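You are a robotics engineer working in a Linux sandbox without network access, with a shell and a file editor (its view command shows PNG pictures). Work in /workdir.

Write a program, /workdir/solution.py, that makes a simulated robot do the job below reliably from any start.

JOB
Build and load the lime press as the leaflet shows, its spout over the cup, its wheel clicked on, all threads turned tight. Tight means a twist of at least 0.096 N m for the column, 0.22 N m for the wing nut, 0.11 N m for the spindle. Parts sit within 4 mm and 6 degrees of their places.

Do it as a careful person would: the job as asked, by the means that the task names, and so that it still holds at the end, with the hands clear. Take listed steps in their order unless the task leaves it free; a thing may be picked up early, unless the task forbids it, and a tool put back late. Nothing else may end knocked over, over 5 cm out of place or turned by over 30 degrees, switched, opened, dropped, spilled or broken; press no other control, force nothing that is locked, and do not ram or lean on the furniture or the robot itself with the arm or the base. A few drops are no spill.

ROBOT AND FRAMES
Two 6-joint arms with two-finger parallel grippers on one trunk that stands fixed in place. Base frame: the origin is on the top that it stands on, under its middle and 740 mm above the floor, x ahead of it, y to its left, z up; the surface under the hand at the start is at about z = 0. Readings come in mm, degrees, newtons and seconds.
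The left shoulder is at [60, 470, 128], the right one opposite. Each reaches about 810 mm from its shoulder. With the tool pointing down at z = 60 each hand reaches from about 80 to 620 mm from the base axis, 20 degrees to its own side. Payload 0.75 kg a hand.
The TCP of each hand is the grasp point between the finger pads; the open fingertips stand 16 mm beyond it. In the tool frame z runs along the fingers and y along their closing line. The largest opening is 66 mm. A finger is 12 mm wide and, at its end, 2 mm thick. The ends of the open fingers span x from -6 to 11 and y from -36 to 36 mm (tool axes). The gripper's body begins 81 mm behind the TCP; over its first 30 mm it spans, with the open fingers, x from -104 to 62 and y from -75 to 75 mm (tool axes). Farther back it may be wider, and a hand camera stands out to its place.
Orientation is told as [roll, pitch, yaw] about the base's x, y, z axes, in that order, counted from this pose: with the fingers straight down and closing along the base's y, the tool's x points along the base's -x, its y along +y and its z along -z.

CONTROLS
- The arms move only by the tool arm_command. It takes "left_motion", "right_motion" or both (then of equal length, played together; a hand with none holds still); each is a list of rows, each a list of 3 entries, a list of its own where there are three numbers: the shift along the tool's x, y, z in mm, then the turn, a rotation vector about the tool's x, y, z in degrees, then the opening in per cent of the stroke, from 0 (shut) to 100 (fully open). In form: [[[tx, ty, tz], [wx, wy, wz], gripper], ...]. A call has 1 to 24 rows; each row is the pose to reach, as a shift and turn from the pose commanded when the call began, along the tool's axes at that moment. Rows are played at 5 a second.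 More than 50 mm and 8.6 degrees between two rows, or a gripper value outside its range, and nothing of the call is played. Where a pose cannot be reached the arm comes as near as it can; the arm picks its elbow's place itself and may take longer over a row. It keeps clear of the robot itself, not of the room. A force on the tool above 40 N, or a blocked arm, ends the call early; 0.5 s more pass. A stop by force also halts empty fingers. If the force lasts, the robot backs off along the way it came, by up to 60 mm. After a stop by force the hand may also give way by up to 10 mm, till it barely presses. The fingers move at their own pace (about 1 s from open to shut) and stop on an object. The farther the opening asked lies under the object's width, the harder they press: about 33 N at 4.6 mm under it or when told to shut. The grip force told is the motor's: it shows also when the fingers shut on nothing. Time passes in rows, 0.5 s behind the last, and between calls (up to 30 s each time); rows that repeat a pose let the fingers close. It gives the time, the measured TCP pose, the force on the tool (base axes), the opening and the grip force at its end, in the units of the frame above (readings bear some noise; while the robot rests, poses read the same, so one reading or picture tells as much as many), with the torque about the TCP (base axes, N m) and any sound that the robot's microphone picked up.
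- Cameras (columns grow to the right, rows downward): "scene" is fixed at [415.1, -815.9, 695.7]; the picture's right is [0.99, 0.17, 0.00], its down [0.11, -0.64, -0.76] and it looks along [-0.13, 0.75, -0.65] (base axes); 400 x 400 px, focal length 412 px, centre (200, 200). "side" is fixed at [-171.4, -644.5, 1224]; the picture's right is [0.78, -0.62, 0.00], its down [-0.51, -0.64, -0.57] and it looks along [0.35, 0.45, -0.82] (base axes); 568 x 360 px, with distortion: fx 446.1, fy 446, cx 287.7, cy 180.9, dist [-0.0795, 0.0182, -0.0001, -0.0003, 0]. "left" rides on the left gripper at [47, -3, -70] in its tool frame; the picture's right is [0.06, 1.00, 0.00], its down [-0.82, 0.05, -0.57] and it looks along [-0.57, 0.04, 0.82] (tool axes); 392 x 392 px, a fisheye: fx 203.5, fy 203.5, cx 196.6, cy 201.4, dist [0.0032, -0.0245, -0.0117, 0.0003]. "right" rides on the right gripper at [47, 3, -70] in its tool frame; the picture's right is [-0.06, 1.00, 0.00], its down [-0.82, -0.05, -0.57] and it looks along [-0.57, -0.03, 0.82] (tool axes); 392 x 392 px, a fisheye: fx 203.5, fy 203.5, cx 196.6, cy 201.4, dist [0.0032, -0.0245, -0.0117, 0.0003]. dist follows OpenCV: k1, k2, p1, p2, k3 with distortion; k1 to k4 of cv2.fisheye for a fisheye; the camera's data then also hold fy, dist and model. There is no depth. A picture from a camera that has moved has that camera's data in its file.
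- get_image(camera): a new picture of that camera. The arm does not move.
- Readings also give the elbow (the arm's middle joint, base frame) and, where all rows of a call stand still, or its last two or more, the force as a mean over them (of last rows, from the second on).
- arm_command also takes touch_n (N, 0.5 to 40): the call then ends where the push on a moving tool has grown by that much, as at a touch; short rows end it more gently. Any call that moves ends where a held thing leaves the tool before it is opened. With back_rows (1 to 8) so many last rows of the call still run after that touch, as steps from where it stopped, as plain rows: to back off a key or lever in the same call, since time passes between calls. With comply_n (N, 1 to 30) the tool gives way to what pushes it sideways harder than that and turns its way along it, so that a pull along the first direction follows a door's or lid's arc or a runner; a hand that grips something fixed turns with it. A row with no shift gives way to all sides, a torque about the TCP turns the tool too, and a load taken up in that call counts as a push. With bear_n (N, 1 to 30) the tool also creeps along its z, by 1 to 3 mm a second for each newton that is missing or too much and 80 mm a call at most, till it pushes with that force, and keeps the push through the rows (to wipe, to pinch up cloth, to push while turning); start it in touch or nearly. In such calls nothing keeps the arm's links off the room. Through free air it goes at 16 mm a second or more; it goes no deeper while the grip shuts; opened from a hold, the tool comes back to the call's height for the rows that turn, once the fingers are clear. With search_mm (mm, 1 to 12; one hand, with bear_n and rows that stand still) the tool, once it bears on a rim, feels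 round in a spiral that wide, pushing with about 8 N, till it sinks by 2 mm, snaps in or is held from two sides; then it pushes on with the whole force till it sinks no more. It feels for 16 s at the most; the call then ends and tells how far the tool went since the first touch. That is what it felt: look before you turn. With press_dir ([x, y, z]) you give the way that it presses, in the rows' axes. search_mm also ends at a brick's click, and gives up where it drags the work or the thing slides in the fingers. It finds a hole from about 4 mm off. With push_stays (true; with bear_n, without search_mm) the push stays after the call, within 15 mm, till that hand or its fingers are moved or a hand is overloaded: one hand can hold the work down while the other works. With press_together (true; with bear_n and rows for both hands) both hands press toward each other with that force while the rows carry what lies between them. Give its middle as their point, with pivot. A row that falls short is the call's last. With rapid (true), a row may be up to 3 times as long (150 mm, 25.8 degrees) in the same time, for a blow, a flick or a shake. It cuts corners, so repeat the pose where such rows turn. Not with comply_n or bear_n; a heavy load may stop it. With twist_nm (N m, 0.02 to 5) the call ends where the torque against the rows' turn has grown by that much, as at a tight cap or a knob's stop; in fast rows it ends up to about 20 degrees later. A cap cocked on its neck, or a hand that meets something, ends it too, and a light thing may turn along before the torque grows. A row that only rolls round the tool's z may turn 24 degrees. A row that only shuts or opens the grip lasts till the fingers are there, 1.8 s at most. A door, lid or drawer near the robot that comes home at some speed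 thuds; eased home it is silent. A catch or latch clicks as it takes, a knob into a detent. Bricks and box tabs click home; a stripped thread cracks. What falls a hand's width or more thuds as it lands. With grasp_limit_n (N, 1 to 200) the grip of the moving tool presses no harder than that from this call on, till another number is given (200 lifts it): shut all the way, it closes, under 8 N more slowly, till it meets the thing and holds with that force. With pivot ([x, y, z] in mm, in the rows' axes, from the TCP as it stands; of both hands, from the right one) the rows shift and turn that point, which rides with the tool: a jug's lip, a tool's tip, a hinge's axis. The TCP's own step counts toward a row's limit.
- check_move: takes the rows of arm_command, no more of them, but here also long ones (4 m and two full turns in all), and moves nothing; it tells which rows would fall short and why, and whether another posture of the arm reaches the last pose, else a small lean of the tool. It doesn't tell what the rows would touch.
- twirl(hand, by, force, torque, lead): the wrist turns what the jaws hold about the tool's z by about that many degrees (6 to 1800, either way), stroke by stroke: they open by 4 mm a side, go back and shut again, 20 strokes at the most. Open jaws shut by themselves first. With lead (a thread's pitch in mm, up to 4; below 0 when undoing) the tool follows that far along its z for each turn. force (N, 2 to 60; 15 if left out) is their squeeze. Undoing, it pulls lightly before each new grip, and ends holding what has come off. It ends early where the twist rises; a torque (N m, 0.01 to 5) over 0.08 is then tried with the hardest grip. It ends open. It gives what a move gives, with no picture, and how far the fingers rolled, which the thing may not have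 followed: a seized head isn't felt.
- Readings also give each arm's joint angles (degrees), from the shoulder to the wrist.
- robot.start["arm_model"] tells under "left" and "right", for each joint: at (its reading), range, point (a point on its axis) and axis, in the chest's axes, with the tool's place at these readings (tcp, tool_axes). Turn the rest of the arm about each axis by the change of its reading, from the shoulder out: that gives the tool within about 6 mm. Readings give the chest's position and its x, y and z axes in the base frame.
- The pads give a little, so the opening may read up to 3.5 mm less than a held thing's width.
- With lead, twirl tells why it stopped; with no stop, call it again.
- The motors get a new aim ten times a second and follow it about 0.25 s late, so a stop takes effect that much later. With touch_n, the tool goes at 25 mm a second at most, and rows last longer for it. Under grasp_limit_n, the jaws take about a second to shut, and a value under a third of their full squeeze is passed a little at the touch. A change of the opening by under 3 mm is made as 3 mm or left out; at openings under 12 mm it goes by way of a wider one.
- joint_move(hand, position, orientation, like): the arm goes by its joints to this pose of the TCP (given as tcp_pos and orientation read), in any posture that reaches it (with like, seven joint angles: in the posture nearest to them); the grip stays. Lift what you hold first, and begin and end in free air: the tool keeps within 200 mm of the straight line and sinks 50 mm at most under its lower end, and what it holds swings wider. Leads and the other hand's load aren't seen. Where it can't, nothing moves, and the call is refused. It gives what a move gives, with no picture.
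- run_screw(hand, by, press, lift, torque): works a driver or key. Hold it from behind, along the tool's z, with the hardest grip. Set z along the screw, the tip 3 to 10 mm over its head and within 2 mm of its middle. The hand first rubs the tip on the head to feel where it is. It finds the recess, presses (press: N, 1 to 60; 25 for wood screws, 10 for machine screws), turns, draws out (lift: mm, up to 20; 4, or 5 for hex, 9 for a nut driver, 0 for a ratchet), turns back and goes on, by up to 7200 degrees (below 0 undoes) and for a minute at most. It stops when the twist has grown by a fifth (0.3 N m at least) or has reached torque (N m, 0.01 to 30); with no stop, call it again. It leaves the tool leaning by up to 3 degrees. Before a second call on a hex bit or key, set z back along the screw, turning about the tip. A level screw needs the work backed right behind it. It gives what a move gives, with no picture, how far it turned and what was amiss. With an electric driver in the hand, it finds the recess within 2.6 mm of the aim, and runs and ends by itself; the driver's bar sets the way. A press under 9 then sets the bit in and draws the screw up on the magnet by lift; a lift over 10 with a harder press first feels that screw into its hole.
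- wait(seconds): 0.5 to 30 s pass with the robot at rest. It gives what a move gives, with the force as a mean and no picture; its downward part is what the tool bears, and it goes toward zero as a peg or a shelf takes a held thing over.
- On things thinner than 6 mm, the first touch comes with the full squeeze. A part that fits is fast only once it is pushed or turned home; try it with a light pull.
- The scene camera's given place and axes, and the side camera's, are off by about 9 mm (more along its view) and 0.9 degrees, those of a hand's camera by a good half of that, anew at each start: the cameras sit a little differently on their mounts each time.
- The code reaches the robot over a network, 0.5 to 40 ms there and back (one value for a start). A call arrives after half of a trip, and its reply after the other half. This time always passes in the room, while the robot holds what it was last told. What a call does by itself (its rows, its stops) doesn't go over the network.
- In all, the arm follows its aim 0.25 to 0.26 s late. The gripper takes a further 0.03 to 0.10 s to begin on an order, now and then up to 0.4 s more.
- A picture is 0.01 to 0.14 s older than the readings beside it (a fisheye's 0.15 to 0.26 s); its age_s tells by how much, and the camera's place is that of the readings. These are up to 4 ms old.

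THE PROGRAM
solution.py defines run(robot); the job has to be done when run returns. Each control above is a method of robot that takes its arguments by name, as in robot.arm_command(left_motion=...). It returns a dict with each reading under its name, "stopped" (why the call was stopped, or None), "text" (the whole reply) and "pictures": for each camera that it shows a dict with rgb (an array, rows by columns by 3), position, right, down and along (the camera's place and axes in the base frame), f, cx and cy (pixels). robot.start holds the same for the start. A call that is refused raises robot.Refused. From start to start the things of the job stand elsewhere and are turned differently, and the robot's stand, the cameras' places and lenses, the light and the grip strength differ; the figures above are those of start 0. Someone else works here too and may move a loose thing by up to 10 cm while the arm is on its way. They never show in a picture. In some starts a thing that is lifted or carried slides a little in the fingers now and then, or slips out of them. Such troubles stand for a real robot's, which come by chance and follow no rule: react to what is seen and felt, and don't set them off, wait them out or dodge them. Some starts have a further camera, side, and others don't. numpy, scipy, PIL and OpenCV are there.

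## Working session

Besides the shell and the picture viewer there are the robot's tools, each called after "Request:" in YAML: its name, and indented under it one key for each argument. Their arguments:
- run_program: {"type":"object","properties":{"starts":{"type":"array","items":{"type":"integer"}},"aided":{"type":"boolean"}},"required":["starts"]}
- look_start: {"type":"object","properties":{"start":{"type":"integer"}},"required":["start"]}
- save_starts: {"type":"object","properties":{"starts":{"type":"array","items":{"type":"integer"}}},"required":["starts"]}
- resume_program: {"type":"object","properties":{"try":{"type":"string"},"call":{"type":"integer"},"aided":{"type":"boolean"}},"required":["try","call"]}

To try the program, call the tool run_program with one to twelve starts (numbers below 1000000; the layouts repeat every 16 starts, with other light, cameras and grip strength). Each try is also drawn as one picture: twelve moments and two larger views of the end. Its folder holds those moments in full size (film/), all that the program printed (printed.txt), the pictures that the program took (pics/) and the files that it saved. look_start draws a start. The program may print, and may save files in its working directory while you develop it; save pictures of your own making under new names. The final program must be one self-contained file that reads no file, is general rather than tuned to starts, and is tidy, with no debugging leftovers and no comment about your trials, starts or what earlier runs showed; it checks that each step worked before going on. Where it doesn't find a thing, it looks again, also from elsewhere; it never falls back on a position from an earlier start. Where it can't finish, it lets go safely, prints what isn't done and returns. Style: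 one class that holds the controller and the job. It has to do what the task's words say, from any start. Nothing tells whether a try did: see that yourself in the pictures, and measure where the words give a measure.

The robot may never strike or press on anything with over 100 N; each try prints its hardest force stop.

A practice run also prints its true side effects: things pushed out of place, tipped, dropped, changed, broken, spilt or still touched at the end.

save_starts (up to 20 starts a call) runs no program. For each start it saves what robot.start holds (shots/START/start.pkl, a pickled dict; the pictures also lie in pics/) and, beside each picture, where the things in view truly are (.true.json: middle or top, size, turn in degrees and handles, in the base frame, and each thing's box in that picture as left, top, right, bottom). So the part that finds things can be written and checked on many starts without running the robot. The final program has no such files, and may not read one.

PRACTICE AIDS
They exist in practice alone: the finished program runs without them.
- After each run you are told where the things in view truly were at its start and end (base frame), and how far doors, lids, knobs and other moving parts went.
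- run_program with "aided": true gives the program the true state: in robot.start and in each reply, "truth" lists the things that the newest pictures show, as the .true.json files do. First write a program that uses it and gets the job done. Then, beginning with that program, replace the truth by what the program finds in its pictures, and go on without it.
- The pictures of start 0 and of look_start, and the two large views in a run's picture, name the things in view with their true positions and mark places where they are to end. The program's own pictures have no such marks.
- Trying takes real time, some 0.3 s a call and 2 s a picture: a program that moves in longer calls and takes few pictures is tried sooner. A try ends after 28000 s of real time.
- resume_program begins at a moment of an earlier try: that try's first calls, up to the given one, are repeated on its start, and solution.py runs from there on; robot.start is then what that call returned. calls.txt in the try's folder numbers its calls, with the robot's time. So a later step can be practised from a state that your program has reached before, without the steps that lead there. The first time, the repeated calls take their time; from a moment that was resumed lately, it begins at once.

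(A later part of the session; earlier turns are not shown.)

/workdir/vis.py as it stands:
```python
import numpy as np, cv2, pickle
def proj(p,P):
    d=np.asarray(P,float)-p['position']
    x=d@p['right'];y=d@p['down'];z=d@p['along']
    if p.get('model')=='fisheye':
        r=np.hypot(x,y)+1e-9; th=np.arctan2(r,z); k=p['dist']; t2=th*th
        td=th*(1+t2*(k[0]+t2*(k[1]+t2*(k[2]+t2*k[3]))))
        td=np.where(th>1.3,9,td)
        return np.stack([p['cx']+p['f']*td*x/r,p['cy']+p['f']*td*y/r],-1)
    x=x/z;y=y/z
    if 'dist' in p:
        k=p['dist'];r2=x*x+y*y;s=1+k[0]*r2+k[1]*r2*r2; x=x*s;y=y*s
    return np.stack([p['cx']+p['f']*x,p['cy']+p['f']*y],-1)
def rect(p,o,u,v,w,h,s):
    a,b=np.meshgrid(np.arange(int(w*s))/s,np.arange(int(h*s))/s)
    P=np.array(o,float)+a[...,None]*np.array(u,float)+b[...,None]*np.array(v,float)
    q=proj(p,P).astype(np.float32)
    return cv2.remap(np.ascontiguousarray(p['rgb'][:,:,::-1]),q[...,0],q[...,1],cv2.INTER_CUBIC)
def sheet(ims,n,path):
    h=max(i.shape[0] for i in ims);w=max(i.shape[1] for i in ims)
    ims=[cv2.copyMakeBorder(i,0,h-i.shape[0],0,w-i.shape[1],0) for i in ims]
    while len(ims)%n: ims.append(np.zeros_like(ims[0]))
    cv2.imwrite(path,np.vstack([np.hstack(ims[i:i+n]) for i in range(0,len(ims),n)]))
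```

```bash
cd /workdir; cat src/a_geom.py src/b_vision.py
```

```text
"""Builds and loads the lime press with two arms, guided by the hand cameras."""
import itertools
from types import SimpleNamespace as Data

import cv2
import numpy as np
from scipy.spatial import ConvexHull

HANDS = ("left", "right")
X, Y, Z = np.eye(3)


# ---------------------------------------------------------------- poses (4 x 4, mm, degrees)

def unit(v):
    v = np.asarray(v, float)
    return v / (np.linalg.norm(v, axis=-1, keepdims=True) + 1e-12)


def norm(v):
    return float(np.linalg.norm(v))


def turn(vector):
    return cv2.Rodrigues(np.radians(np.asarray(vector, float)))[0]


def turn_vector(rotation):
    return np.degrees(cv2.Rodrigues(np.ascontiguousarray(rotation))[0].ravel())


def turn_onto(a, b):
    """The shortest turn that takes direction a to direction b."""
    axis = np.cross(a, b)
    return turn(unit(axis) * np.degrees(np.arctan2(norm(axis), np.dot(a, b))))


def angle(a, b):
    return float(np.degrees(np.arctan2(norm(np.cross(a, b)), np.dot(a, b))))


def heading(v):
    return float(np.degrees(np.arctan2(v[1], v[0])))


def wrap(degrees, period=360):
    return (degrees + period / 2) % period - period / 2


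def pose(position=(0, 0, 0), rotation=np.eye(3)):
    result = np.eye(4)
    result[:3, :3], result[:3, 3] = rotation, position
    return result


def inverse(frame):
    return pose(-frame[:3, :3].T @ frame[:3, 3], frame[:3, :3].T)


def place(frame, points):
    return np.asarray(points, float) @ frame[:3, :3].T + frame[:3, 3]


def moved(frame, shift):
    return pose(frame[:3, 3] + shift, frame[:3, :3])


def nudged(frame, step):
    """The frame shifted by step[:3] and turned about its origin by step[3:], in outer axes."""
    return pose(frame[:3, 3] + step[:3], turn(step[3:]) @ frame[:3, :3])


def difference(frame, other):
    """The step that nudges other onto frame."""
    return np.r_[frame[:3, 3] - other[:3, 3], turn_vector(frame[:3, :3] @ other[:3, :3].T)]


def swung(frame, centre, vector):
    rotation = turn(vector)
    return pose(centre + rotation @ (frame[:3, 3] - centre), rotation @ frame[:3, :3])


DOWN = np.diag([-1.0, 1.0, -1.0])


def tool_axes(yaw, lean=0.0):
    """Fingers down and closing level; a positive lean points them forward, away from the camera."""
    return turn(Z * yaw) @ turn(-Y * lean) @ DOWN


# ---------------------------------------------------------------- the arms

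UPPER_ARM, FOREARM, HAND_LENGTH = np.array([60.0, 0.0, 300.0]), 300.3, 199.8
WRIST_TO_TOOL = np.array([[0.0, 0.0, 1.0], [0.0, 1.0, 0.0], [-1.0, 0.0, 0.0]])
JOINT_PLAY = np.array([0.27, 0.55, 0.52, 0.2, 0.22, 0.36])
JOINT_LIMITS = np.array([[-170, -98, 24, -120, 18, -168], [170, 66, 172, 120, 121, 168]])


def arm_frames(shoulder, q):
    """Elbow, wrist, joint axes and tool pose for six joint angles (counted as on the right arm)."""
    waist = turn(Z * q[0])
    upper = waist @ turn(Y * q[1])
    fore = upper @ turn(Y * (q[2] - 90))
    rolled = fore @ turn(X * q[3])
    hand = rolled @ turn(Y * q[4])
    elbow = shoulder + upper @ UPPER_ARM
    wrist = elbow + fore[:, 0] * FOREARM
    axes = np.array([Z, waist[:, 1], waist[:, 1], fore[:, 0], rolled[:, 1], hand[:, 0]])
    return elbow, wrist, axes, pose(wrist + hand[:, 0] * HAND_LENGTH, hand @ turn(X * q[5]) @ WRIST_TO_TOOL)


def forward(shoulder, q):
    return arm_frames(shoulder, q)[3]


def joints_for(shoulder, tool):
    """Joint angles for a tool pose; beyond the reach the arm comes out straight."""
    wrist = tool[:3, 3] - HAND_LENGTH * tool[:3, 2] - shoulder
    upper, bend = norm(UPPER_ARM), np.degrees(np.arctan2(UPPER_ARM[0], UPPER_ARM[2]))
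    span = np.clip(norm(wrist), 20, upper + FOREARM - 1e-6)
    at_shoulder = np.degrees(np.arccos((upper ** 2 + span ** 2 - FOREARM ** 2) / (2 * upper * span)))
    at_elbow = np.degrees(np.arccos((upper ** 2 + FOREARM ** 2 - span ** 2) / (2 * upper * FOREARM)))
    q = [heading(wrist), angle(wrist, Z) - at_shoulder - bend, 180 - at_elbow + bend]
    m = (turn(Z * q[0]) @ turn(Y * (q[1] + q[2] - 90))).T @ tool[:3, :3] @ WRIST_TO_TOOL.T
    hand = [np.arctan2(m[1, 0], -m[2, 0]), np.arccos(np.clip(m[0, 0], -1, 1)), np.arctan2(m[0, 1], m[0, 2])]
    return np.r_[q, np.degrees(hand)]


def reach_to_spare(shoulder, tool):
    """How far a pose is from the end of the arm's reach (mm) or of a joint's range (degrees)."""
    q = joints_for(shoulder, tool)
    stretch = 603 - norm(tool[:3, 3] - HAND_LENGTH * tool[:3, 2] - shoulder)
    return min(stretch, np.delete(q - JOINT_LIMITS[0], 2).min(), (JOINT_LIMITS[1] - q).min())


def sag(shoulder, q):
    """How far the command has to lead each joint to carry the arm's own weight."""
    elbow, wrist, axes, tool = arm_frames(shoulder, q)
    hand = place(tool, [-10, 0, -110])

    def lever(joint, pivot, mass):
        return axes[joint] @ np.cross(mass - pivot, -Z) / 300

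    return -np.array([0, 0.2 * lever(1, shoulder, elbow) + 0.42 * lever(1, shoulder, hand),
                      0.52 * lever(2, elbow, hand), lever(3, wrist, hand), 0.75 * lever(4, wrist, hand), 0])


# ---------------------------------------------------------------- solids and their outlines

def circle(radius, z, centre=(0, 0), count=40):
    a = np.linspace(0, 2 * np.pi, count, endpoint=False)
    return np.c_[centre[0] + radius * np.cos(a), centre[1] + radius * np.sin(a), np.full(count, float(z))]


def solid(*corners):
    corners = np.vstack(corners).astype(float)
    faces = np.unique(np.round(ConvexHull(corners).equations, 5), axis=0)
    return Data(corners=corners, centre=corners.mean(0), faces=faces, low=corners.min(0), high=corners.max(0))


def cylinder(radius, low, high, centre=(0, 0)):
    count = 40 if radius > 12 else 24
    radius *= 1 + 3.3 / count ** 2
    return solid(circle(radius, low, centre, count), circle(radius, high, centre, count))


def box(xs, ys, zs):
    return solid(list(itertools.product(xs, ys, zs)))


def hull(corners, eye):
    """Those corners that make the outline of a convex solid, in order."""
    rays = unit(corners - eye)
    mean = unit(rays.mean(0))
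    for _ in range(20):
        worst = np.argmin(rays @ mean)
        if rays[worst] @ mean > 0.05:
            break
        mean = unit(mean + 0.2 * rays[worst])
    local = rays @ turn_onto(Z, mean + 1e-6 * X)
    flat = local[:, :2] / np.maximum(local[:, 2:], 0.01)
    return corners[cv2.convexHull(flat.astype(np.float32), returnPoints=False).ravel()]


def line_edges(chain, inside, eye, closed=True, spacing=0.011):
    """Samples along a chain of points, each as (point, point further on, point on the inner side)."""
    chain = np.vstack([chain, chain[:1]]) if closed else np.asarray(chain, float)
    run = np.r_[0, np.cumsum(np.linalg.norm(np.diff(unit(chain - eye), axis=0), axis=1) + 1e-9)]
    count = max(3, int(run[-1] / spacing))
    at = (np.arange(count) + 0.5) * run[-1] / count
    piece = np.searchsorted(run, at) - 1
    along = chain[piece + 1] - chain[piece]
    points = chain[piece] + along * ((at - run[piece]) / (run[piece + 1] - run[piece]))[:, None]
    return np.stack([points, points + 0.3 * unit(along), points + 0.3 * unit(inside - points)], 1)


def hidden(points, eye, body):
    """Whether the solid lies between the eye and each point."""
    start = body.faces[:, :3] @ eye + body.faces[:, 3] + 0.15
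    slope = (points - eye) @ body.faces[:, :3].T
    cross = -start / np.where(np.abs(slope) < 1e-9, 1e-9, slope)
    enter = np.where(slope < 0, cross, 0).max(1)
    leave = np.where(slope >= 0, cross, 1).min(1)
    return enter < leave


def outline(form, eye, spacing=0.011):
    """The visible edges of a shape: the outlines of its solids, its upper rims and the floor of its hollow."""
    pieces = []
    for body in form.solids:
        edges = line_edges(hull(body.corners, eye), body.centre, eye, spacing=spacing)
        for other in form.solids:
            if other is not body:
                edges = edges[~hidden(edges[:, 0], eye, other)]
        pieces.append(edges)
    for rim in form.rims:
        if eye[2] - rim[0, 2] > 0.15 * norm(eye - rim.mean(0)):
            edges = line_edges(rim, rim.mean(0), eye, spacing=spacing)
            for body in form.solids:
                edges = edges[~hidden(edges[:, 0] + Z * 0.1, eye, body)]
            on_outline = np.linalg.norm(edges[:, None, 0] - np.vstack(pieces)[:, 0], axis=2).min(1, initial=99.0)
            pieces.append(edges[on_outline > 0.55 * spacing * norm(eye - rim.mean(0))])
    if form.hollow and eye[2] > form.hollow[2] + 10:
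        radius, floor, top = form.hollow
        edges = line_edges(circle(radius, floor), Z * floor, eye, spacing=spacing)
        at_top = edges[:, 0] + (eye - edges[:, 0]) * (top - floor) / (eye[2] - floor)
        pieces.append(edges[np.hypot(*at_top[:, :2].T) < radius - 1.5])
    return np.vstack(pieces)


# ---------------------------------------------------------------- pictures

def to_pixels(lens, points):
    """Pixels of points given in the axes of a fisheye camera."""
    off_axis = np.hypot(points[..., 0], points[..., 1]) + 1e-9
    theta = np.minimum(np.arctan2(off_axis, points[..., 2]), 1.35)
    k, t = lens.dist, theta * theta
    scale = lens.f * theta * (1 + t * (k[0] + t * (k[1] + t * (k[2] + t * k[3])))) / off_axis
    return points[..., :2] * scale[..., None] + lens.centre


def pixel_rays(lens, pixels):
    flat = (np.asarray(pixels, float) - lens.centre) / lens.f
    radius = np.linalg.norm(flat, axis=-1, keepdims=True) + 1e-9
    k, grid = lens.dist, np.linspace(0, 1.35, 200)
    t = grid * grid
    theta = np.interp(radius, grid * (1 + t * (k[0] + t * (k[1] + t * (k[2] + t * k[3])))), grid)
    return np.concatenate([flat / radius * np.sin(theta), np.cos(theta)], -1)


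def project(view, points):
    return to_pixels(view.lens, (points - view.camera[:3, 3]) @ view.camera[:3, :3])


def sample(image, pixels, outside=0):
    flat = np.ascontiguousarray(pixels.reshape(-1, 2), np.float32)
    padded = np.zeros((-(-len(flat) // 1024) * 1024 or 1024, 2), np.float32)
    padded[:len(flat)] = flat
    values = cv2.remap(image, padded.reshape(-1, 1024, 2), None, cv2.INTER_LINEAR, borderValue=outside)
    return values.reshape(-1, *image.shape[2:])[:len(flat)].reshape(*pixels.shape[:-1], *image.shape[2:])


def paint(mask, lens, seen_at, solids):
    """Marks where solids appear, given their frame in the camera's axes."""
    for body in solids:
        corners = place(seen_at, body.corners)
        if corners[:, 2].max() > 5:
            rim = line_edges(hull(corners, np.zeros(3)), corners.mean(0), np.zeros(3), spacing=0.03)[:, 0]
            cv2.fillPoly(mask, [np.round(to_pixels(lens, rim) * 8).astype(np.int32)], 1, shift=3)
    return mask


def grown(mask, pixels):
    return cv2.dilate(mask, cv2.getStructuringElement(cv2.MORPH_ELLIPSE, (2 * pixels + 1,) * 2))


def edge_hits(lens, image, blocked, edges, reach):
    """Looks across each edge sample for the picture's edge: place, outward normal and weight.

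    In an image of one channel only a fall from the inside outward counts.
    """
    pixels = to_pixels(lens, edges)
    at, along = pixels[:, 0], unit(pixels[:, 1] - pixels[:, 0])
    normal = along[:, ::-1] * [1, -1]
    normal *= np.where(((pixels[:, 2] - at) * normal).sum(1) > 0, -1, 1)[:, None]
    steps = np.arange(-np.ceil(2 * reach) - 2, np.ceil(2 * reach) + 2.1) / 2
    line = at[:, None] + steps[:, None] * normal[:, None]
    profile = sum(sample(image, line + side * along[:, None]) for side in (-1, 0, 1)) / 3
    fall = profile[:, :-2] - profile[:, 2:]
    fall = np.linalg.norm(fall, axis=2) if fall.ndim == 3 else fall
    steps, rows = steps[1:-1], np.arange(len(at))
    peak = (fall[:, 1:-1] >= fall[:, :-2]) & (fall[:, 1:-1] >= fall[:, 2:])
    best = np.argmax(fall[:, 1:-1] * peak * np.exp(-0.7 * (steps[1:-1] / reach) ** 2), 1) + 1
    left, top, right = fall[rows, best - 1], fall[rows, best], fall[rows, best + 1]
    offset = steps[best] + 0.25 * np.clip((right - left) / (2 * top - left - right + 1e-6), -2, 2)
    found = at + normal * offset[:, None]
    seen = (sample(blocked, at, 1) == 0)
    weight = np.clip(top - 0.3, 0, 1) * peak[rows, best - 1] * seen * (sample(blocked, found, 1) == 0)
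    return found, normal, weight, seen


def fit(sights, frames_of, information, reaches, start=None):
    """Finds the parameters that lay model edges on picture edges, under a prior around zero.

    Each sight has lens, image, blocked and edges(eye); frames_of(x) gives the model's frame in
    the camera's axes for each of them.
    """
    x = np.zeros(len(information)) if start is None else start.copy()
    posterior, support, count = information, 0.0, 0
    for reach in reaches:
        frames = frames_of(x)
        shifted = [frames_of(x + 0.01 * axis) for axis in np.eye(len(x))]
        slopes, gaps, weights, seen = [], [], [], []
        for index, (sight, frame) in enumerate(zip(sights, frames)):
            edges = sight.edges(inverse(frame)[:3, 3])
            found, normal, weight, shown = edge_hits(sight.lens, sight.image, sight.blocked, place(frame, edges), reach)
            points = np.array([place(each[index], edges[:, 0]) for each in [frames] + shifted])
            gap = ((to_pixels(sight.lens, points) - found) * normal).sum(2)
            slopes.append((gap[1:] - gap[0]).T * 100)
            gaps.append(gap[0]), weights.append(weight), seen.append(shown)
        slope, gap, weight, seen = np.vstack(slopes), np.hstack(gaps), np.hstack(weights), np.hstack(seen)
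        step, noise = np.zeros(len(x)), max(0.9, reach / 2.5)
        for scale in np.geomspace(reach, max(0.45, reach / 6), 6):
            trust = weight / (1 + ((gap + slope @ step) / scale) ** 2) ** 1.5 / noise ** 2
            posterior = information + slope.T @ (slope * trust[:, None])
            step = -np.linalg.solve(posterior, slope.T @ (gap * trust) + information @ x)
        x = x + step
        count = int(seen.sum())
        support = float((np.minimum(2 * weight, 1) * (np.abs(gap + slope @ step) < 0.8)).sum() / max(count, 1))
    return Data(x=x, information=posterior, support=support, count=count)


def colour_image(rgb):
    return 6 * np.log(cv2.GaussianBlur(rgb.astype(np.float32), (0, 0), 0.7) + 40)


def red_image(rgb):
    r, g, b = cv2.split(cv2.GaussianBlur(rgb.astype(np.float32), (0, 0), 0.7))
    return 9 * (r - 2 * g + b) / (cv2.GaussianBlur(r, (0, 0), 4) + 80)


def dark_image(rgb):
    return -colour_image(rgb.max(2))


FINGER_OUTLINE = np.array([[21, 25.7, -45.8], [8.85, 0.2, 14.2], [-1, 0.1, 14.2], [-23.7, 6.1, -49.8]])


def finger_edges(width):
    pieces = []
    for side in (-1, 1):
        corners = (FINGER_OUTLINE + Y * width / 2) * [1, side, 1]
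        inside = np.array([4, side * (width / 2 + 3), -8])
        for first, low, high, count in ((0, 0.25, 0.95, 12), (1, 0.15, 0.85, 4), (2, 0.04, 0.7, 12)):
            along = corners[first + 1] - corners[first]
            points = corners[first] + np.linspace(low, high, count)[:, None] * along
            pieces.append(np.stack([points, points + 0.3 * unit(along), points + 0.3 * unit(inside - points)], 1))
    return np.vstack(pieces)


def gripper_mask(lens, mount, width, size):
    """Where the gripper itself, or the rim of the lens, fills a hand camera's picture."""
    mask = np.ones(size, np.uint8)
    cv2.circle(mask, tuple(np.round(lens.centre).astype(int).tolist()), int(1.1 * lens.f), 0, -1)
    mask[int(lens.centre[1] + 0.58 * lens.f):] = 1
    mask[:2] = mask[:, :2] = mask[:, -2:] = 1
    for side in (-1, 1):
        corners = (FINGER_OUTLINE + Y * width / 2) * [1, side, 1]
        rim = np.vstack([np.linspace(a, b, 8) for a, b in zip(corners, corners[1:])])
        rim = to_pixels(lens, place(inverse(mount), rim))
        far = lens.centre[0] + side * size[1]
        rim = np.vstack([[[far, rim[2, 1] - 12], rim[2] + [side * 25, -8]], rim[2:], [[far, size[0] * 2]]])
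        cv2.fillPoly(mask, [np.round(rim).astype(np.int32)], 1)
    return mask
```

```bash
cd /workdir; cat src/c_parts.py src/d_search.py
```

```text
# ---------------------------------------------------------------- the parts (origin under the middle)

def shape(*solids, rims=(), hollow=None, cue=None, mark=None, period=0, lies=None):
    """hollow: radius, floor and top of a well. cue: the material that shows on the solid mark (or on all).

    period: the turn about z after which it looks the same, 0 if round. lies: its tilts when on its side.
    """
    height = max(body.high[2] for body in solids)
    return Data(solids=solids, rims=rims, hollow=hollow, cue=cue, marks=[mark] if mark else solids, period=period,
                lies=lies, height=height, middle=Z * height / 2)


def wing(side):
    rim = ((7.5, 1), (13.3, 3.2), (19.5, 11.5), (18.6, 17.8), (15.2, 20.6), (10.5, 18), (7.3, 10))
    return solid([[side * x, y, z] for x, z in rim for y in (-1.6, 1.6)])


PLATE_TOP, RING_AT, PRESS_AT, STUD_SPAN, STUD_TOP = 21.3, -45.3, 22.7, 70.0, 34.5
PEDESTAL = cylinder(30, PLATE_TOP, 60, (PRESS_AT, 0))
STUDS = [cylinder(3.8, PLATE_TOP, STUD_TOP, (PRESS_AT, side * STUD_SPAN)) for side in (1, -1)]
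PLATE = solid(box((-77, 77), (-99.6, 99.6), (12, 17.6)).corners, box((-73.3, 73.3), (-95.9, 95.9), (18, PLATE_TOP)).corners)
BASE = shape(box((-78, 78), (-100, 100), (0, PLATE_TOP)), PEDESTAL, cylinder(27, PLATE_TOP, 25, (RING_AT, 0)), *STUDS)
LEAFLET = shape(solid([[x, y, z] for x, z in ((182, 0), (332, 260), (420, 0), (420, 260)) for y in (-215, 210)]))
BLOCK_HOLE = np.array([101.0, -60.0, 41.0])
BLOCK = shape(box((-19.4, 19.4), (-19.4, 19.4), (-31, 0)),
              rims=[circle(6.3, 0), circle(27.4, 0, count=4) @ turn(Z * 45)])
TRAY = shape(box((-135, 135), (-120, 120), (0, 10)), solid(BLOCK.solids[0].corners + BLOCK_HOLE),
             *(box((8, 52), (y - 4, y + 4), (10, 22)) for y in (-45, 45)),
             *(cylinder(4, 10, 25, (x, 88)) for x in (-95, -35)), cue="tray")
BOARD = shape(box((-135, 135), (-120, 120), (0, 10)), cue="white")

SHAPES = {
    "cup": shape(cylinder(21.9, 0, 36), rims=[circle(21.9, 36), circle(18.9, 36)], cue="blue", mark=cylinder(21, 20, 36)),
    "pan": shape(cylinder(42, 0, 27), box((38, 60), (-6.3, 6.3), (11, 19.5)), rims=[circle(41.5, 27)],
                 hollow=(40.6, 12.5, 27), cue="grey", period=360),
    "disc": shape(cylinder(25.3, 1.5, 8), rims=[circle(4.6, 8)], cue="black"),
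    "basket": shape(cylinder(29.2, 0, 62), rims=[circle(28.8, 62)], hollow=(27.6, 0, 62), cue="grey",
                    mark=cylinder(29, 45, 62)),
    "lime": shape(cylinder(22.6, 0, 12), rims=[circle(20.7, 12)], cue="green"),
    "plunger": shape(cylinder(25.3, 0.5, 10), cylinder(8.7, 10, 56), rims=[circle(8.7, 56)], cue="wood",
                     mark=cylinder(25, 6, 14)),
    "column": shape(cylinder(9.6, 0, 138), cylinder(3.9, 138, 167), rims=[circle(9.6, 138)], cue="steel",
                    mark=cylinder(9.6, 136, 144)),
    "crossbar": shape(box((-88, 88), (-15, 15), (0, 12)), cylinder(11.9, 12, 18), cue="red", period=180,
                      rims=[circle(6.7, 18), *(circle(4.4, 12, (x, 0)) for x in (-STUD_SPAN, STUD_SPAN))]),
    "washer": shape(cylinder(11, 0, 3), rims=[circle(4.85, 3)], cue="steel"),
    "nut": shape(cylinder(7.8, 0, 9.6), wing(1), wing(-1), cue="brass", period=180, lies=90),
    "spindle": shape(cylinder(5.8, 0, 50), cylinder(14, 50, 66), cylinder(5.6, 66, 78), cue="steel", lies=81),
    "wheel": shape(solid(circle(28, 0), circle(28, 18), circle(26, 20)), cue="black"),
}


def base_edges(eye):
    """The edges at which the base's red falls off: round the plate, at the ring and at the studs."""
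    plate = line_edges(hull(PLATE.corners, eye), PLATE.centre, eye, spacing=0.018)
    pieces = [plate[(np.abs(plate[:, 0, 0]) < 68) | (np.abs(plate[:, 0, 1]) < 90)]]
    out = circle(1, 0)
    along, near = np.cross(Z, out), out @ (eye - X * RING_AT) > 25
    for radius, side in ((23.4, -1), (27.3, 1)):
        points = X * RING_AT + out * radius + Z * (PLATE_TOP + 3.7 * (near == (side < 0)))[:, None]
        pieces.append(np.stack([points, points + 0.3 * along, points + 0.3 * side * out], 1))
    for stud in STUDS:
        edges = line_edges(hull(stud.corners, eye), stud.centre, eye)
        pieces.append(np.stack([edges[:, 0], edges[:, 1], 2 * edges[:, 0] - edges[:, 2]], 1))
    edges = np.vstack(pieces)
    return edges[~hidden(edges[:, 0], eye, PEDESTAL)]


# ---------------------------------------------------------------- room that the hand needs

def lattice(xs, ys, zs, spacing=16):
    axes = [np.linspace(low, high, int((high - low) / spacing) + 2) for low, high in (xs, ys, zs)]
    points = np.array(list(itertools.product(*axes)))
    return points[((points == points.min(0)) | (points == points.max(0))).any(1)]


HAND_POINTS = np.vstack([lattice((-42, 24), (-76, 76), (-110, -76)), lattice((-104, -42), (-24, 24), (-145, -84)),
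                         lattice((30, 62), (-12, 12), (-96, -70)), lattice((-30, 30), (-30, 30), (-200, -125), 25)])
FINGER_POINTS = np.vstack([lattice((back, front), (0, thick), (z, z), 10)[::2] for z, back, front, thick in (
    (16, -1, 9, 2), (8, -4, 10, 4), (0, -7, 11, 7), (-12, -14, 12, 11), (-25, -22, 14, 14), (-40, -31, 17, 17),
    (-56, -40, 20, 19))])


def finger_points(width):
    right = FINGER_POINTS + Y * width / 2
    return np.vstack([right, right * [1, -1, 1]])


def surface_points(solids):
    points = []
    for body in solids:
        corners = body.corners[::max(1, len(body.corners) // 20)]
        for edge in ConvexHull(corners).simplices[:, :2]:
            a, b = corners[edge]
            points.append(np.linspace(a, b, int(norm(a - b) / 14) + 2))
    return np.unique(np.round(np.vstack(points), 1), axis=0)


def distance_to(obstacles, points):
    """The least distance of the points from any of these (frame, solids), at most 60 mm."""
    least = 60.0
    for frame, solids in obstacles:
        local = (points - frame[:3, 3]) @ frame[:3, :3]
        for body in solids:
            near = local[((local > body.low - least) & (local < body.high + least)).all(1)]
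            if len(near):
                least = min(least, (near @ body.faces[:, :3].T + body.faces[:, 3]).max(1).min())
            if least < 0:
                return least
    return least


def distance_to_link(points, a, b):
    along = np.clip((points - a) @ (b - a) / norm(b - a) ** 2, 0, 1)
    return np.linalg.norm(points - a - along[:, None] * (b - a), axis=1).min()


# ---------------------------------------------------------------- finding parts in pictures

def ramp(values, low, high):
    return np.clip((values - low) / (high - low), 0, 1)


def white_of(views):
    """The colour of a white-grey surface in a camera's pictures, from its least warm bright pixels."""
    colours = np.log(np.vstack([view.rgb[view.blocked == 0] for view in views]) + 4.0)
    level = np.percentile(colours[:, 1], 75)
    colours = colours[(colours[:, 1] > np.median(colours[:, 1])) & (colours.max(1) < np.log(250))]
    warmth = colours[:, 0] - colours[:, 2]
    white = np.median(colours[warmth <= np.percentile(warmth, 8)], 0)
    return np.clip(white - white[1], [-0.08, 0, -0.2], [0.13, 0, 0.05]) + level


def cue_images(rgb, white):
    """How much each pixel looks like each material."""
    logs = np.log(cv2.GaussianBlur(rgb.astype(np.float32), (0, 0), 0.6) + 4) - white.astype(np.float32)
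    light = logs[..., 1]
    red, blue = logs[..., 0] - light, logs[..., 2] - light
    neutral = ramp(red - blue, 0.4, 0.24) * ramp(blue - red, 0.4, 0.25)
    brown = ramp(red - blue, 0.3, 0.45) * ramp(red + blue, 0.25, 0.15) * ramp(red, 0.05, 0.15)
    return dict(blue=ramp(blue - red, 0.2, 0.45), green=ramp(red, 0.06, -0.03) * ramp(blue, -0.2, -0.45),
                red=ramp(red + blue, 0.2, 0.45), brass=ramp(blue + 0.3 * red, -0.38, -0.6) * ramp(red, -0.02, 0.05),
                black=neutral * ramp(light, -0.55, -0.9), steel=neutral * ramp(light, -1.5, -1.1),
                grey=neutral * ramp(light, -0.05, -0.3) * ramp(light, -1.5, -1.1),
                white=neutral * ramp(light, -0.4, -0.15), wood=brown * ramp(light, 0.0, -0.2) * ramp(red + blue, -0.04, -0.1),
                tray=brown * ramp(red + blue, -0.09, -0.04) * ramp(light, -0.05, -0.25))


GRID_STEP = 2.0
GRID = np.stack(np.meshgrid(np.arange(40, 640, GRID_STEP), np.arange(-600, 600, GRID_STEP), indexing="ij"), -1)


def plan_view(views, cue, height, window):
    """A cue on a level plane, as all views together show it, and how well each place is seen."""
    points = np.dstack([GRID[window], np.full(GRID[window].shape[:2], float(height))])
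    total, seen = 0.0, 0.0
    for view in views:
        pixels, ray = project(view, points), view.camera[:3, 3] - points
        distance = np.linalg.norm(ray, axis=2)
        weight = (sample(view.blocked, pixels, 1) == 0) * ramp(ray[..., 2] / distance, 0.4, 1) ** 2 * (300 / distance) ** 2
        total, seen = total + weight * sample(view.cues[cue], pixels), seen + weight
    return (total / (seen + 1e-3)).astype(np.float32), seen


def fit_part(form, guess, views, doubt, reaches, wobble=0.12):
    """Lays a shape on its edges in the views. doubt: how far the guess may be off (shift and turn)."""
    middle = place(guess, form.middle)

    def frame_of(x):
        return moved(swung(guess, middle, x[3:6]), x[:3])

    def frames_of(x):
        frame = frame_of(x)
        return [pose(rotation=turn([*x[6 + 2 * index:][:2], 0])) @ inverse(view.camera) @ frame
                for index, view in enumerate(views)]

    sights = [Data(lens=view.lens, image=view.image, blocked=view.blocked, edges=lambda eye: outline(form, eye))
              for view in views]
    information = np.eye(6 + 2 * len(views)) / (wobble if len(views) > 1 else 0.01) ** 2
    information[:6, :6] = np.diag(np.asarray(doubt, float) ** -2) if np.ndim(doubt) == 1 else np.linalg.inv(doubt)
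    result = fit(sights, frames_of, information, reaches)
    result.frame, result.doubt = frame_of(result.x), np.linalg.inv(result.information)[:6, :6]
    return result


def find_patch(views, cue, height, closing):
    """The frame of the largest oblong of a material, with x along its long side."""
    window = np.s_[::2, ::2]
    patch = (plan_view(views, cue, height, window)[0] > 0.45).astype(np.uint8)
    patch = cv2.morphologyEx(patch, cv2.MORPH_OPEN, np.ones((3, 3), np.uint8))
    patch = cv2.morphologyEx(patch, cv2.MORPH_CLOSE, np.ones((closing, closing), np.uint8))
    patch = cv2.morphologyEx(patch, cv2.MORPH_OPEN, np.ones((11, 11), np.uint8))
    _, labels, stats, _ = cv2.connectedComponentsWithStats(patch)
    if len(stats) < 2 or stats[1:, cv2.CC_STAT_AREA].max() < 1000:
        return None
    points = GRID[window][labels == 1 + stats[1:, cv2.CC_STAT_AREA].argmax()]
    centre, size, yaw = cv2.minAreaRect(points.astype(np.float32))
    return pose([*centre, 0], turn(Z * (yaw + 90 * (size[0] < size[1]))))


def resting(form, tilt):
    """The shape on a floor at height 0, its middle over the origin; when tilted its top points along x."""
    axes = turn(Y * tilt) @ turn(Z * 90 * (tilt % 180 > 0))
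    low = min((body.corners @ axes[2]).min() for body in form.solids)
    return pose(-axes @ form.middle * [1, 1, 0] - Z * low, axes)


def likely_places(form, views, window, tilts, floor=5):
    """Poses at which the shape's material stands out from its surroundings, as (contrast, frame)."""
    found = []
    for tilt in tilts:
        rest = resting(form, tilt)
        marks = [place(rest, body.corners) for body in (form.solids if tilt else form.marks)]
        plan, seen = plan_view(views, form.cue, floor + np.vstack(marks)[:, 2].mean() + 2, window)
        period = 360 if tilt % 180 else form.period
        yaws = np.arange(0, period, 15) if period else [0]
        half = int(np.abs(np.vstack(marks)[:, :2]).max() / GRID_STEP) + 8
        scores = []
        for yaw in yaws:
            inside = np.zeros((2 * half + 1,) * 2, np.uint8)
            for mark in marks:
                cells = (mark @ turn(Z * yaw).T)[:, 1::-1] / GRID_STEP + half
                cv2.fillConvexPoly(inside, cv2.convexHull(np.round(cells * 4).astype(np.int32)), 1, shift=2)
            around = grown(inside, 5) - grown(inside, 1)
            scores.append(cv2.filter2D(plan, -1, inside / inside.sum() - around / around.sum(), borderType=cv2.BORDER_REPLICATE))
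        score = np.max(scores, 0) * (seen > 0.15)
        for _ in range(6):
            cell = np.unravel_index(score.argmax(), score.shape)
            if score[cell] > 0.1:
                yaw = yaws[np.argmax([each[cell] for each in scores])]
                found.append((score[cell], pose([*GRID[window][cell], floor], turn(Z * yaw)) @ rest))
            cv2.circle(score, (int(cell[1]), int(cell[0])), int(0.6 * half), 0, -1)
    return sorted(found, key=lambda entry: -entry[0])


def best_views(form, frame, views, count):
    """Those views that show most of a shape, and largest."""
    def worth(view):
        points = place(frame, np.vstack([body.corners for body in form.marks]))
        free = (sample(view.blocked, project(view, points), 1) == 0).mean()
        return free ** 2 / norm(points.mean(0) - view.camera[:3, 3]) if free > 0.4 else 0
    return [view for view in sorted(views, key=worth, reverse=True)[:count] if worth(view) > 0]


def sightings(form, views, window, tilts):
    """Likely poses of a shape, fitted to the edges and sorted by how well they match."""
    found = []
    for contrast, frame in likely_places(form, views, window, tilts)[:7]:
        showing = best_views(form, frame, views, 3)
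        if showing:
            tilt = 2 if form.height > 100 else 7
            result = fit_part(form, frame, showing, (5, 5, 7, tilt, tilt, 10), (6, 4, 2.5, 2), wobble=0.25)
            found.append(Data(frame=result.frame, match=contrast + result.support, contrast=contrast, support=result.support))
    return sorted(found, key=lambda entry: -entry.match)
```

```bash
cd /workdir; cat src/m_motion.py src/n_sight.py src/x_dbg.py ex.py dev.py
```

```text
class Trouble(Exception):
    """A step has not come out as it should."""


ARM_DOUBT = np.array([1.2, 0.7, 0.7, 2, 2, 2, 4, 4, 5, 0.5, 0.5, 0.5])
POSTURE_DOUBT = 0.1
OPEN = 66.0


class LimePress:
    def __init__(self, robot):
        self.robot = robot
        self.reply = robot.start
        self.arms = {}
        for index, hand in enumerate(HANDS):
            picture = robot.start["pictures"][hand]
            left, _, right = np.linalg.svd(np.array([picture[key] for key in ("right", "down", "along")]).T)
            self.arms[hand] = Data(
                name=hand, side=1 - 2 * index, errors=slice(12 * index, 12 * index + 12),
                shoulder=np.round(robot.start["chest position"]) + robot.start["arm_model"][hand]["point"][1],
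                lens=Data(f=picture["f"], centre=np.array([picture["cx"], picture["cy"]]), dist=picture["dist"]),
                mount=inverse(self.read_pose(hand)) @ pose(picture["position"], left @ right),
                play=np.zeros(6), band=JOINT_PLAY.copy(), white=None, local=np.zeros(6), opening=OPEN, load=None, hold=None)
        self.errors = np.zeros(27)
        self.doubt = np.diag(np.r_[ARM_DOUBT, ARM_DOUBT, 15, 15, 4] ** 2)
        self.base_guess = None
        self.parts = []

    # ------------------------------------------------------------ where the arms are

    def read_pose(self, hand):
        roll, pitch, yaw = self.reply[hand + "_orientation"]
        return pose(self.reply[hand + "_tcp_pos"], turn(Z * yaw) @ turn(Y * pitch) @ turn(X * roll) @ DOWN)

    def read_joints(self, arm):
        return joints_for(arm.shoulder, self.read_pose(arm.name))

    def offsets(self, arm):
        return self.errors[arm.errors][:6] + arm.local

    def joints(self, arm):
        return self.read_joints(arm) + self.offsets(arm)

    def tool(self, arm):
        return forward(arm.shoulder, self.joints(arm))

    def width(self, arm):
        return self.reply[arm.name + "_grip_width"]

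    def base(self, errors=None):
        x, y, yaw = (self.errors if errors is None else errors)[24:]
        return nudged(self.base_guess, np.array([x, y, 0, 0, 0, yaw]))

    # ------------------------------------------------------------ moving

    def send(self, arm, rows, **options):
        rows = [[row[:3, 3].tolist(), turn_vector(row[:3, :3]).tolist(), arm.opening / OPEN * 100] for row in rows]
        self.reply = self.robot.arm_command(**{arm.name + "_motion": rows}, **options)
        return not self.reply["stopped"] and "out of reach" not in self.reply["text"]

    def run_joints(self, arm, track, contact=False, **options):
        """Follows joint angles, leading each joint by its sag and by the play that friction causes."""
        start = last = self.read_joints(arm)
        play, heading_for = arm.play, np.zeros(6)
        aims = [forward(arm.shoulder, last + sag(arm.shoulder, last) + play)]
        limit = 3 if options.get("rapid") else 1
        for q in np.array(track) - self.offsets(arm):
            heading_for = np.where(np.abs(q - last) > 0.02, np.sign(q - last), heading_for)
            play = np.where(heading_for != 0, heading_for * arm.band, play)
            last, aim = q, q + sag(arm.shoulder, q) + play
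            before = aims[-1]
            step = difference(forward(arm.shoulder, aim), before)
            count = int(max(norm(step[:3]) / 49, norm(step[3:]) / 8.4) / limit) + 1
            aims += [nudged(before, step * (index + 1) / count) for index in range(count)]
        for first in range(0, len(aims) - 1, 24):
            arrived = self.send(arm, [inverse(aims[first]) @ row for row in aims[first + 1:first + 25]], **options)
            if not arrived:
                break
        now = self.read_joints(arm)
        lead = aim - now - sag(arm.shoulder, now)
        if not arrived:
            arm.play = -sag(arm.shoulder, now) if self.reply["stopped"] else np.zeros(6)
        elif contact:
            arm.play = lead
        else:
            sliding = (heading_for != 0) & ((np.abs(now - start) > 0.03) | (np.ptp(track, axis=0) > 0.4))
            arm.play = np.where(sliding, play, np.clip(lead, -1.3 * arm.band, 1.3 * arm.band))
        return arrived

    def paced(self, arm, joints_at, pace, ease=True):
        """Rows along a way, none longer than pace, the last ones shorter."""
        samples = [forward(arm.shoulder, joints_at(part)) for part in np.linspace(0, 1, 9)]
        steps = np.array([difference(b, a) for a, b in zip(samples, samples[1:])])
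        count = 8 * max(np.linalg.norm(steps[:, :3], axis=1).max() / pace,
                        np.linalg.norm(steps[:, 3:], axis=1).max() / min(15.0, pace / 3))
        parts = list(np.linspace(0, 1, int(count) + 2)[1:])
        if ease:
            parts[-1:] = [1 - 0.4 / len(parts), 1 - 0.12 / len(parts), 1]
        return [joints_at(part) for part in parts]

    def slide(self, arm, goal, pace=20.0, **options):
        """Moves the tool on a straight line."""
        start = self.tool(arm)
        step = difference(goal, start)
        track = self.paced(arm, lambda part: joints_for(arm.shoulder, nudged(start, step * part)), pace)
        return self.run_joints(arm, track, **options)

    def grip(self, arm, width, **options):
        arm.opening = float(np.clip(width, 0, OPEN))
        self.send(arm, [np.eye(4)], **options)

    # ------------------------------------------------------------ finding a way

    def obstacles(self, without=()):
        found = [(part.frame, part.shape.solids) for part in self.parts
                 if part.frame is not None and not any(part is other for other in without)]
        if self.base_guess is not None:
            found += [(self.base(), BASE.solids + LEAFLET.solids)]
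        return found

    def clearance(self, arm, q, obstacles, carried):
        """The room around the hand, the forearm and the carried points (tool axes) at these joint angles."""
        elbow, wrist, _, tool = arm_frames(arm.shoulder, q)
        points = place(tool, np.vstack([HAND_POINTS, carried]))
        forearm = np.linspace(wrist, elbow, 20) - Z * 32
        own = min(distance_to_link(points, arm.shoulder - Z * 128, arm.shoulder) - 62,
                  distance_to_link(points, arm.shoulder, elbow) - 45)
        return min(distance_to(obstacles, np.vstack([points, forearm])), points[:, 2].min(), own + 15)

    def carried_points(self, arm):
        points = finger_points(self.width(arm))
        return np.vstack([points, place(arm.hold, surface_points(arm.load.shape.solids))]) if arm.load else points

    def travel(self, arm, goal, pace=48.0):
        """Takes the hand to a pose by the shortest of several arches that leaves room all round."""
        obstacles, carried = self.obstacles([arm.load]), self.carried_points(arm)
        ends = self.joints(arm), joints_for(arm.shoulder, goal)
        frames = [forward(arm.shoulder, q) for q in ends]

        def raised(frame, height, pull):
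            inward = unit((arm.shoulder - frame[:3, 3]) * [1, 1, 0])
            pull = min(pull, max(0.0, norm((arm.shoulder - frame[:3, 3])[:2]) - 280))
            frame = moved(frame, Z * max(0.0, height - frame[2, 3]) + inward * pull)
            for _ in range(20):
                if norm(frame[:3, 3] - HAND_LENGTH * frame[:3, 2] - arm.shoulder) < 597:
                    break
                frame = moved(frame, inward * 8)
            return np.clip(joints_for(arm.shoulder, frame), *JOINT_LIMITS)

        def length(a, b):
            return max(norm(forward(arm.shoulder, a)[:3, 3] - forward(arm.shoulder, b)[:3, 3]),
                       2.5 * np.abs(a - b).max())

        wanted = [min(30.0, self.clearance(arm, q, obstacles, carried)) - 1.5 for q in ends]
        lowest = min(frame[2, 3] for frame in frames)
        routes = [list(ends)] + [[ends[0], *(raised(frame, height, pull) for frame in frames), ends[1]]
                                 for height in lowest + np.array([20, 50, 90, 130, 180, 240]) for pull in (0, 70, 160)]
        best, best_cost = None, np.inf
        for total, route in sorted(((sum(map(length, r, r[1:])), r) for r in routes), key=lambda entry: entry[0]):
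            cost, gone = total, 0.0
            for a, b in zip(route, route[1:]):
                span = length(a, b)
                count = int(span / 14) + 1
                for part in (np.arange(count) + 0.5) / count:
                    if cost >= best_cost:
                        break
                    at = gone + part * span
                    need = min(30.0, wanted[0] + 0.15 * at, wanted[1] + 0.15 * (total - at))
                    room = self.clearance(arm, a + part * (b - a), obstacles, carried)
                    cost += 0.5 * max(0.0, need - room) ** 2 + 3000 * (room < min(4.0, need))
                gone += span
            if cost < best_cost:
                best, best_cost = route, cost
        if best_cost > 3000:
            raise Trouble(f"the {arm.name} arm finds no free way")
        track = []
        for a, b in zip(best, best[1:]):
            if b is best[-1] or length(a, b) > 1:
                track += self.paced(arm, lambda part: a + part * (b - a), pace, ease=b is best[-1])
        return self.run_joints(arm, track, rapid=True)

    def facing(self, arm, azimuth, radius, height, lean=0.0, roll=0.0):
        """A pose given from the arm's shoulder, with the azimuth counted towards the other arm."""
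        yaw = -arm.side * azimuth
        position = arm.shoulder * [1, 1, 0] + turn(Z * yaw) @ [radius, 0, height]
        return pose(position, tool_axes(yaw + roll, lean))

    def park(self, arm):
        self.travel(arm, self.facing(arm, 15, 270, 230))

    # ------------------------------------------------------------ looking

    def look(self, arm):
        self.reply = self.robot.wait(seconds=0.5)
        rgb = self.robot.get_image(camera=arm.name)["pictures"][arm.name]["rgb"]
        view = Data(arm=arm, lens=arm.lens, rgb=rgb, image=colour_image(rgb), joints=self.read_joints(arm),
                    width=self.width(arm), local=arm.local)
        if arm.white is not None:
            view.cues = cue_images(rgb, arm.white)
        return self.aligned(view)

    def camera(self, view, errors, local):
        own = errors[view.arm.errors]
        return forward(view.arm.shoulder, view.joints + own[:6] + local) @ nudged(view.arm.mount, own[6:])

    def aligned(self, view):
        """Brings a view's camera pose and the mask of its own gripper up to date."""
        view.camera = self.camera(view, self.errors, view.local)
        view.mount = nudged(view.arm.mount, self.errors[view.arm.errors][6:])
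        view.blocked = grown(gripper_mask(view.lens, view.mount, view.width, view.rgb.shape[:2]), 3)
        return view

    def learn_mount(self, arm, views):
        """Finds how the camera sits on the gripper from the outlines of the fingers."""
        sights = [Data(lens=arm.lens, image=dark_image(view.rgb), blocked=0 * view.blocked,
                       edges=lambda eye, width=view.width: finger_edges(width)) for view in views]
        prior = np.diag(ARM_DOUBT[6:] ** -2)
        result = fit(sights, lambda x: [inverse(nudged(arm.mount, x))] * len(views), prior, (30, 20, 12, 6, 3, 2))
        if result.support > 0.4:
            own = slice(arm.errors.start + 6, arm.errors.stop)
            self.errors[own] = result.x
            self.doubt[own, own] = np.linalg.inv(result.information) + np.diag([0.2, 0.2, 0.5, 0.1, 0.1, 0.1]) ** 2

    def learn_from_base(self, view, reaches=(6, 4, 2.5), hiding=()):
        """Refines the errors of the arm and the place of the base from the base's edges in a view."""
        blocked = self.aligned(view).blocked.copy()
        for frame, solids in hiding:
            paint(blocked, view.lens, inverse(view.camera) @ frame, solids)
        information = np.eye(33) / POSTURE_DOUBT ** 2
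        information[:27, :27] = np.linalg.inv(self.doubt)

        def frames_of(x):
            errors = self.errors + x[:27]
            return [inverse(self.camera(view, errors, x[27:])) @ self.base(errors)]

        sight = Data(lens=view.lens, image=red_image(view.rgb), blocked=grown(blocked, 3), edges=base_edges)
        result = fit([sight], frames_of, information, reaches)
        if result.count < 30 or result.support < 0.45:
            return False
        self.errors = self.errors + result.x[:27]
        self.doubt = np.linalg.inv(result.information)[:27, :27]
        view.local = result.x[27:]
        self.aligned(view)
        return True

    def survey(self, arm, shift=0):
        """Views of the arm's half of the table."""
        views, arm.local = [], np.zeros(6)
        stops = ((48, 440, 8), (46, 290, 0), (14, 290, 0), (20, 440, 5))
        for azimuth, radius, lean in stops:
            self.travel(arm, self.facing(arm, azimuth + shift, radius, 245, lean))
            views.append(self.look(arm))
        return views

    def viewpoint(self, target, yaw, lean, distance):
        """The tool pose that shows a point at this distance from the camera, clear of the fingers."""
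        axes = tool_axes(yaw, lean)
        return pose(target - axes @ ([47, 0, -70] + distance * unit([-0.3, 0, 1])), axes)

    def calibrate(self):
        """Looks the table over, finds the base and learns from it how far the arms' readings are off."""
        left, right = self.arms.values()
        views = []
        for arm in (left, right):
            own = self.survey(arm)
            self.learn_mount(arm, own)
            arm.white = white_of([self.aligned(view) for view in own])
            for view in own:
                view.cues = cue_images(view.rgb, arm.white)
            views += own
        patch = find_patch(views, "red", PLATE_TOP, 4)
        if patch is None:
            raise Trouble("the base is not to be seen")
        self.base_guess = pose(patch[:3, 3], turn(Z * wrap(heading(patch[:3, 1]), 180)))
        for arm in (right, left):
            for roll, lean, distance in ((0, 12, 300), (55, 10, 280), (0, 30, 300)):
                views.append(self.view_base(arm, roll, lean, distance, 225))
            self.park(arm)
        for view in views[:8]:
            self.learn_from_base(view, (10, 6, 4, 2.5))
        return [self.aligned(view) for view in views]

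    def view_base(self, arm, roll, lean, distance, lowest):
        middle = place(self.base(), [0, 0, PLATE_TOP])
        azimuth = heading(middle - arm.shoulder)
        goal = self.viewpoint(middle, azimuth - arm.side * roll, lean, distance)
        goal = moved(goal, Z * max(0.0, lowest - goal[2, 3]))
        while reach_to_spare(arm.shoulder, goal) < 5 and norm((goal[:3, 3] - arm.shoulder)[:2]) > 350:
            goal = moved(goal, turn(Z * azimuth) @ X * -10)
        self.travel(arm, goal)
        view = self.look(arm)
        self.learn_from_base(view, (22, 14, 8, 5, 3, 2.5))
        return view


import pickle,time,traceback
np.set_printoptions(precision=1,suppress=True,linewidth=200)
LOG=[]; TRUTH={}
class Spy:
    def __init__(s,robot):
        s.r=robot; s.start=robot.start; s.n=0; s.note(robot.start); s.last=robot.start
    def note(s,r):
        if r.get('truth'):
            T=r['truth']; T=T['things'] if isinstance(T,dict) else T
            for n in {t['name'] for t in T}:
                new=[t for t in T if t['name']==n]
                if len(new)>=len(TRUTH.get(n,[])): TRUTH[n]=new
                else: TRUTH[n]=new+sorted(TRUTH[n],key=lambda o:-min(norm(np.subtract(o['centre'],t['centre'])) for t in new))[:len(TRUTH[n])-len(new)]
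    def __getattr__(s,k):
        f=getattr(s.r,k)
        def g(**a):
            s.n+=1; r=f(**a); s.note(r); s.last=r; return r
        return g
_look=LimePress.look
def look(c,arm,tag=None):
    v=_look(c,arm); v.tag=tag; v.n=c.robot.n; v.t=c.reply['time']; v.truth=c.robot.last.get('truth'); v.hold=arm.hold; v.load=arm.load and arm.load.kind; LOG.append(v); return v
LimePress.look=look
def save(c):
    out=[]
    for v in LOG:
        d=dict(vars(v)); d['arm']=Data(**{k:x for k,x in vars(v.arm).items() if k not in('load',)}); d.pop('image',0); d.pop('blocked',0); d.pop('cues',0); d.pop('field',0); out.append(Data(**d))
    pickle.dump(Data(views=out,errors=c.errors,doubt=c.doubt,base_guess=c.base_guess,start={k:x for k,x in c.robot.start.items() if k!='pictures'}),open('log.pkl','wb'))
def say(c): print('\n'.join(l for l in c.reply['text'].split('\n') if not l.startswith(('left_','right_','chest','time','left joints','right joints'))))
def run(robot):
    c=LimePress(Spy(robot))
    try: experiment(c)
    except Exception: traceback.print_exc(file=__import__('sys').stdout)
    finally: save(c)
def experiment(c):
    np.set_printoptions(precision=2)
    views=c.calibrate(); left,right=c.arms.values(); print('t',c.reply['time'],c.errors)
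    for t in TRUTH['column']: c.parts.append(Data(kind='column',shape=SHAPES['column'],frame=pose(np.array(t['centre'])-Z*84+[5,4,0])))
    for arm in (left,right):
        for roll,lean,d in ((0,25,170),(50,5,170),(-50,5,170),(0,-10,170)): c.view_base(arm,roll,lean,d,100)
        if arm is left: c.park(arm)
    print('t',c.reply['time'],c.errors)
    arm=right; P=place(c.base(),[PRESS_AT,0,60]); az=heading(P-arm.shoulder); T=pose(P+Z*30,tool_axes(az,0))
    c.travel(arm,moved(T,Z*20)); c.grip(arm,0); rng=np.random.default_rng(0); R=turn(Z*az)
    def err(T): d=difference(c.tool(arm),T); return np.r_[R.T@d[:3],d[3:]]
    def jerr(T): return c.joints(arm)-joints_for(arm.shoulder,T)
    c.slide(arm,T); print('first',err(T),jerr(T))
    for i in range(6):
        T=moved(T,[*rng.normal(size=2)*1.0,0]); q=lambda T:joints_for(arm.shoulder,T)
        c.run_joints(arm,[q(moved(T,Z*h)) for h in (3,6,6,4,2,1,.3,0)]); print('poke',err(T),jerr(T))
    for i in range(6):
        T=moved(T,[*rng.normal(size=2)*.7,-1]); c.slide(arm,T,3); print('step',err(T),jerr(T))
    for h in np.arange(20,5,-2.):
        G=pose(P+Z*h,T[:3,:3]); c.run_joints(arm,[q(G)]*3,contact=h<19); print('down',h,c.tool(arm)[:3,3]-P,c.reply['right_ft_force'],c.reply['right_moment'],arm.play)
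    for d in (X,Y):
      for k in (2,5,10,0):
        c.run_joints(arm,[q(moved(G,R@d*k))]*3,contact=True); print('side',d*k,R.T@(c.tool(arm)[:3,3]-P),R.T@c.reply['right_ft_force'],arm.play)
    c.slide(arm,moved(T,Z*20)); print(err(moved(T,Z*20)))
    c.grip(arm,66); T=pose(place(c.base(),[-130,-60,40]),T[:3,:3]); c.travel(arm,T)
    for h in np.arange(20,9,-2.):
        G=pose([*T[:2,3],h],T[:3,:3]); c.slide(arm,G,5,contact=h<19); print('table',h,c.tool(arm)[2,3].round(1),c.reply['right_ft_force'])
    c.slide(arm,T)
import pickle,glob,sys,time
for f in sorted(glob.glob('/workdir/src/[a-l]_*.py')): exec(compile(open(f).read(),f,'exec'))
from vis import sheet
np.set_printoptions(precision=2,suppress=True,linewidth=200)
SH={'left':np.array([60.,470,128]),'right':np.array([60.,-470,128])}
def rd(d,h):
    r,p,y=d[h+'_orientation']; return pose(d[h+'_tcp_pos'],turn(Z*y)@turn(Y*p)@turn(X*r)@DOWN)
def lens_of(p): return Data(f=p['f'],centre=np.array([p['cx'],p['cy']]),dist=p['dist'])
def cam_of(p):
    u,_,v=np.linalg.svd(np.array([p['right'],p['down'],p['along']]).T); return pose(p['position'],u@v)
def hand_of(p,d): return min(HANDS,key=lambda h:norm(p['position']-np.array(d[h+'_tcp_pos'])))
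def draw(rgb,pts,c=None,half=60,k=4,gamma=.8):
    c=np.round(np.median(pts[0],0) if c is None else c).astype(int); c=np.clip(c,half,392-half)
    a=(255*(rgb[c[1]-half:c[1]+half,c[0]-half:c[0]+half,::-1]/255.)**gamma).astype(np.uint8); a=cv2.resize(a,None,fx=k,fy=k,interpolation=cv2.INTER_CUBIC)
    for P,col in zip(pts,[(0,255,0),(255,0,255),(255,255,0),(0,0,255)]):
        for u in (P-c+half+.5)*k:
            if np.all(np.isfinite(u)) and np.abs(u).max()<1e4: cv2.circle(a,(int(u[0]*8-4),int(u[1]*8-4)),7,col,-1,cv2.LINE_AA,3)
    return a
from truthlib import truth
def load(path):
    L=pickle.load(open(f'/workdir/runs/{path}/log.pkl','rb'))
    for v in L.views:
        v.image=colour_image(v.rgb); v.blocked=grown(gripper_mask(v.lens,v.mount,v.width,v.rgb.shape[:2]),3)
    L.base=nudged(L.base_guess,np.r_[L.errors[24:26],0,0,0,L.errors[26]])
    return L
def up(v,g=.8): return np.ascontiguousarray((255*(v.rgb[::-1,::-1,::-1]/255.)**g).astype(np.uint8))
```

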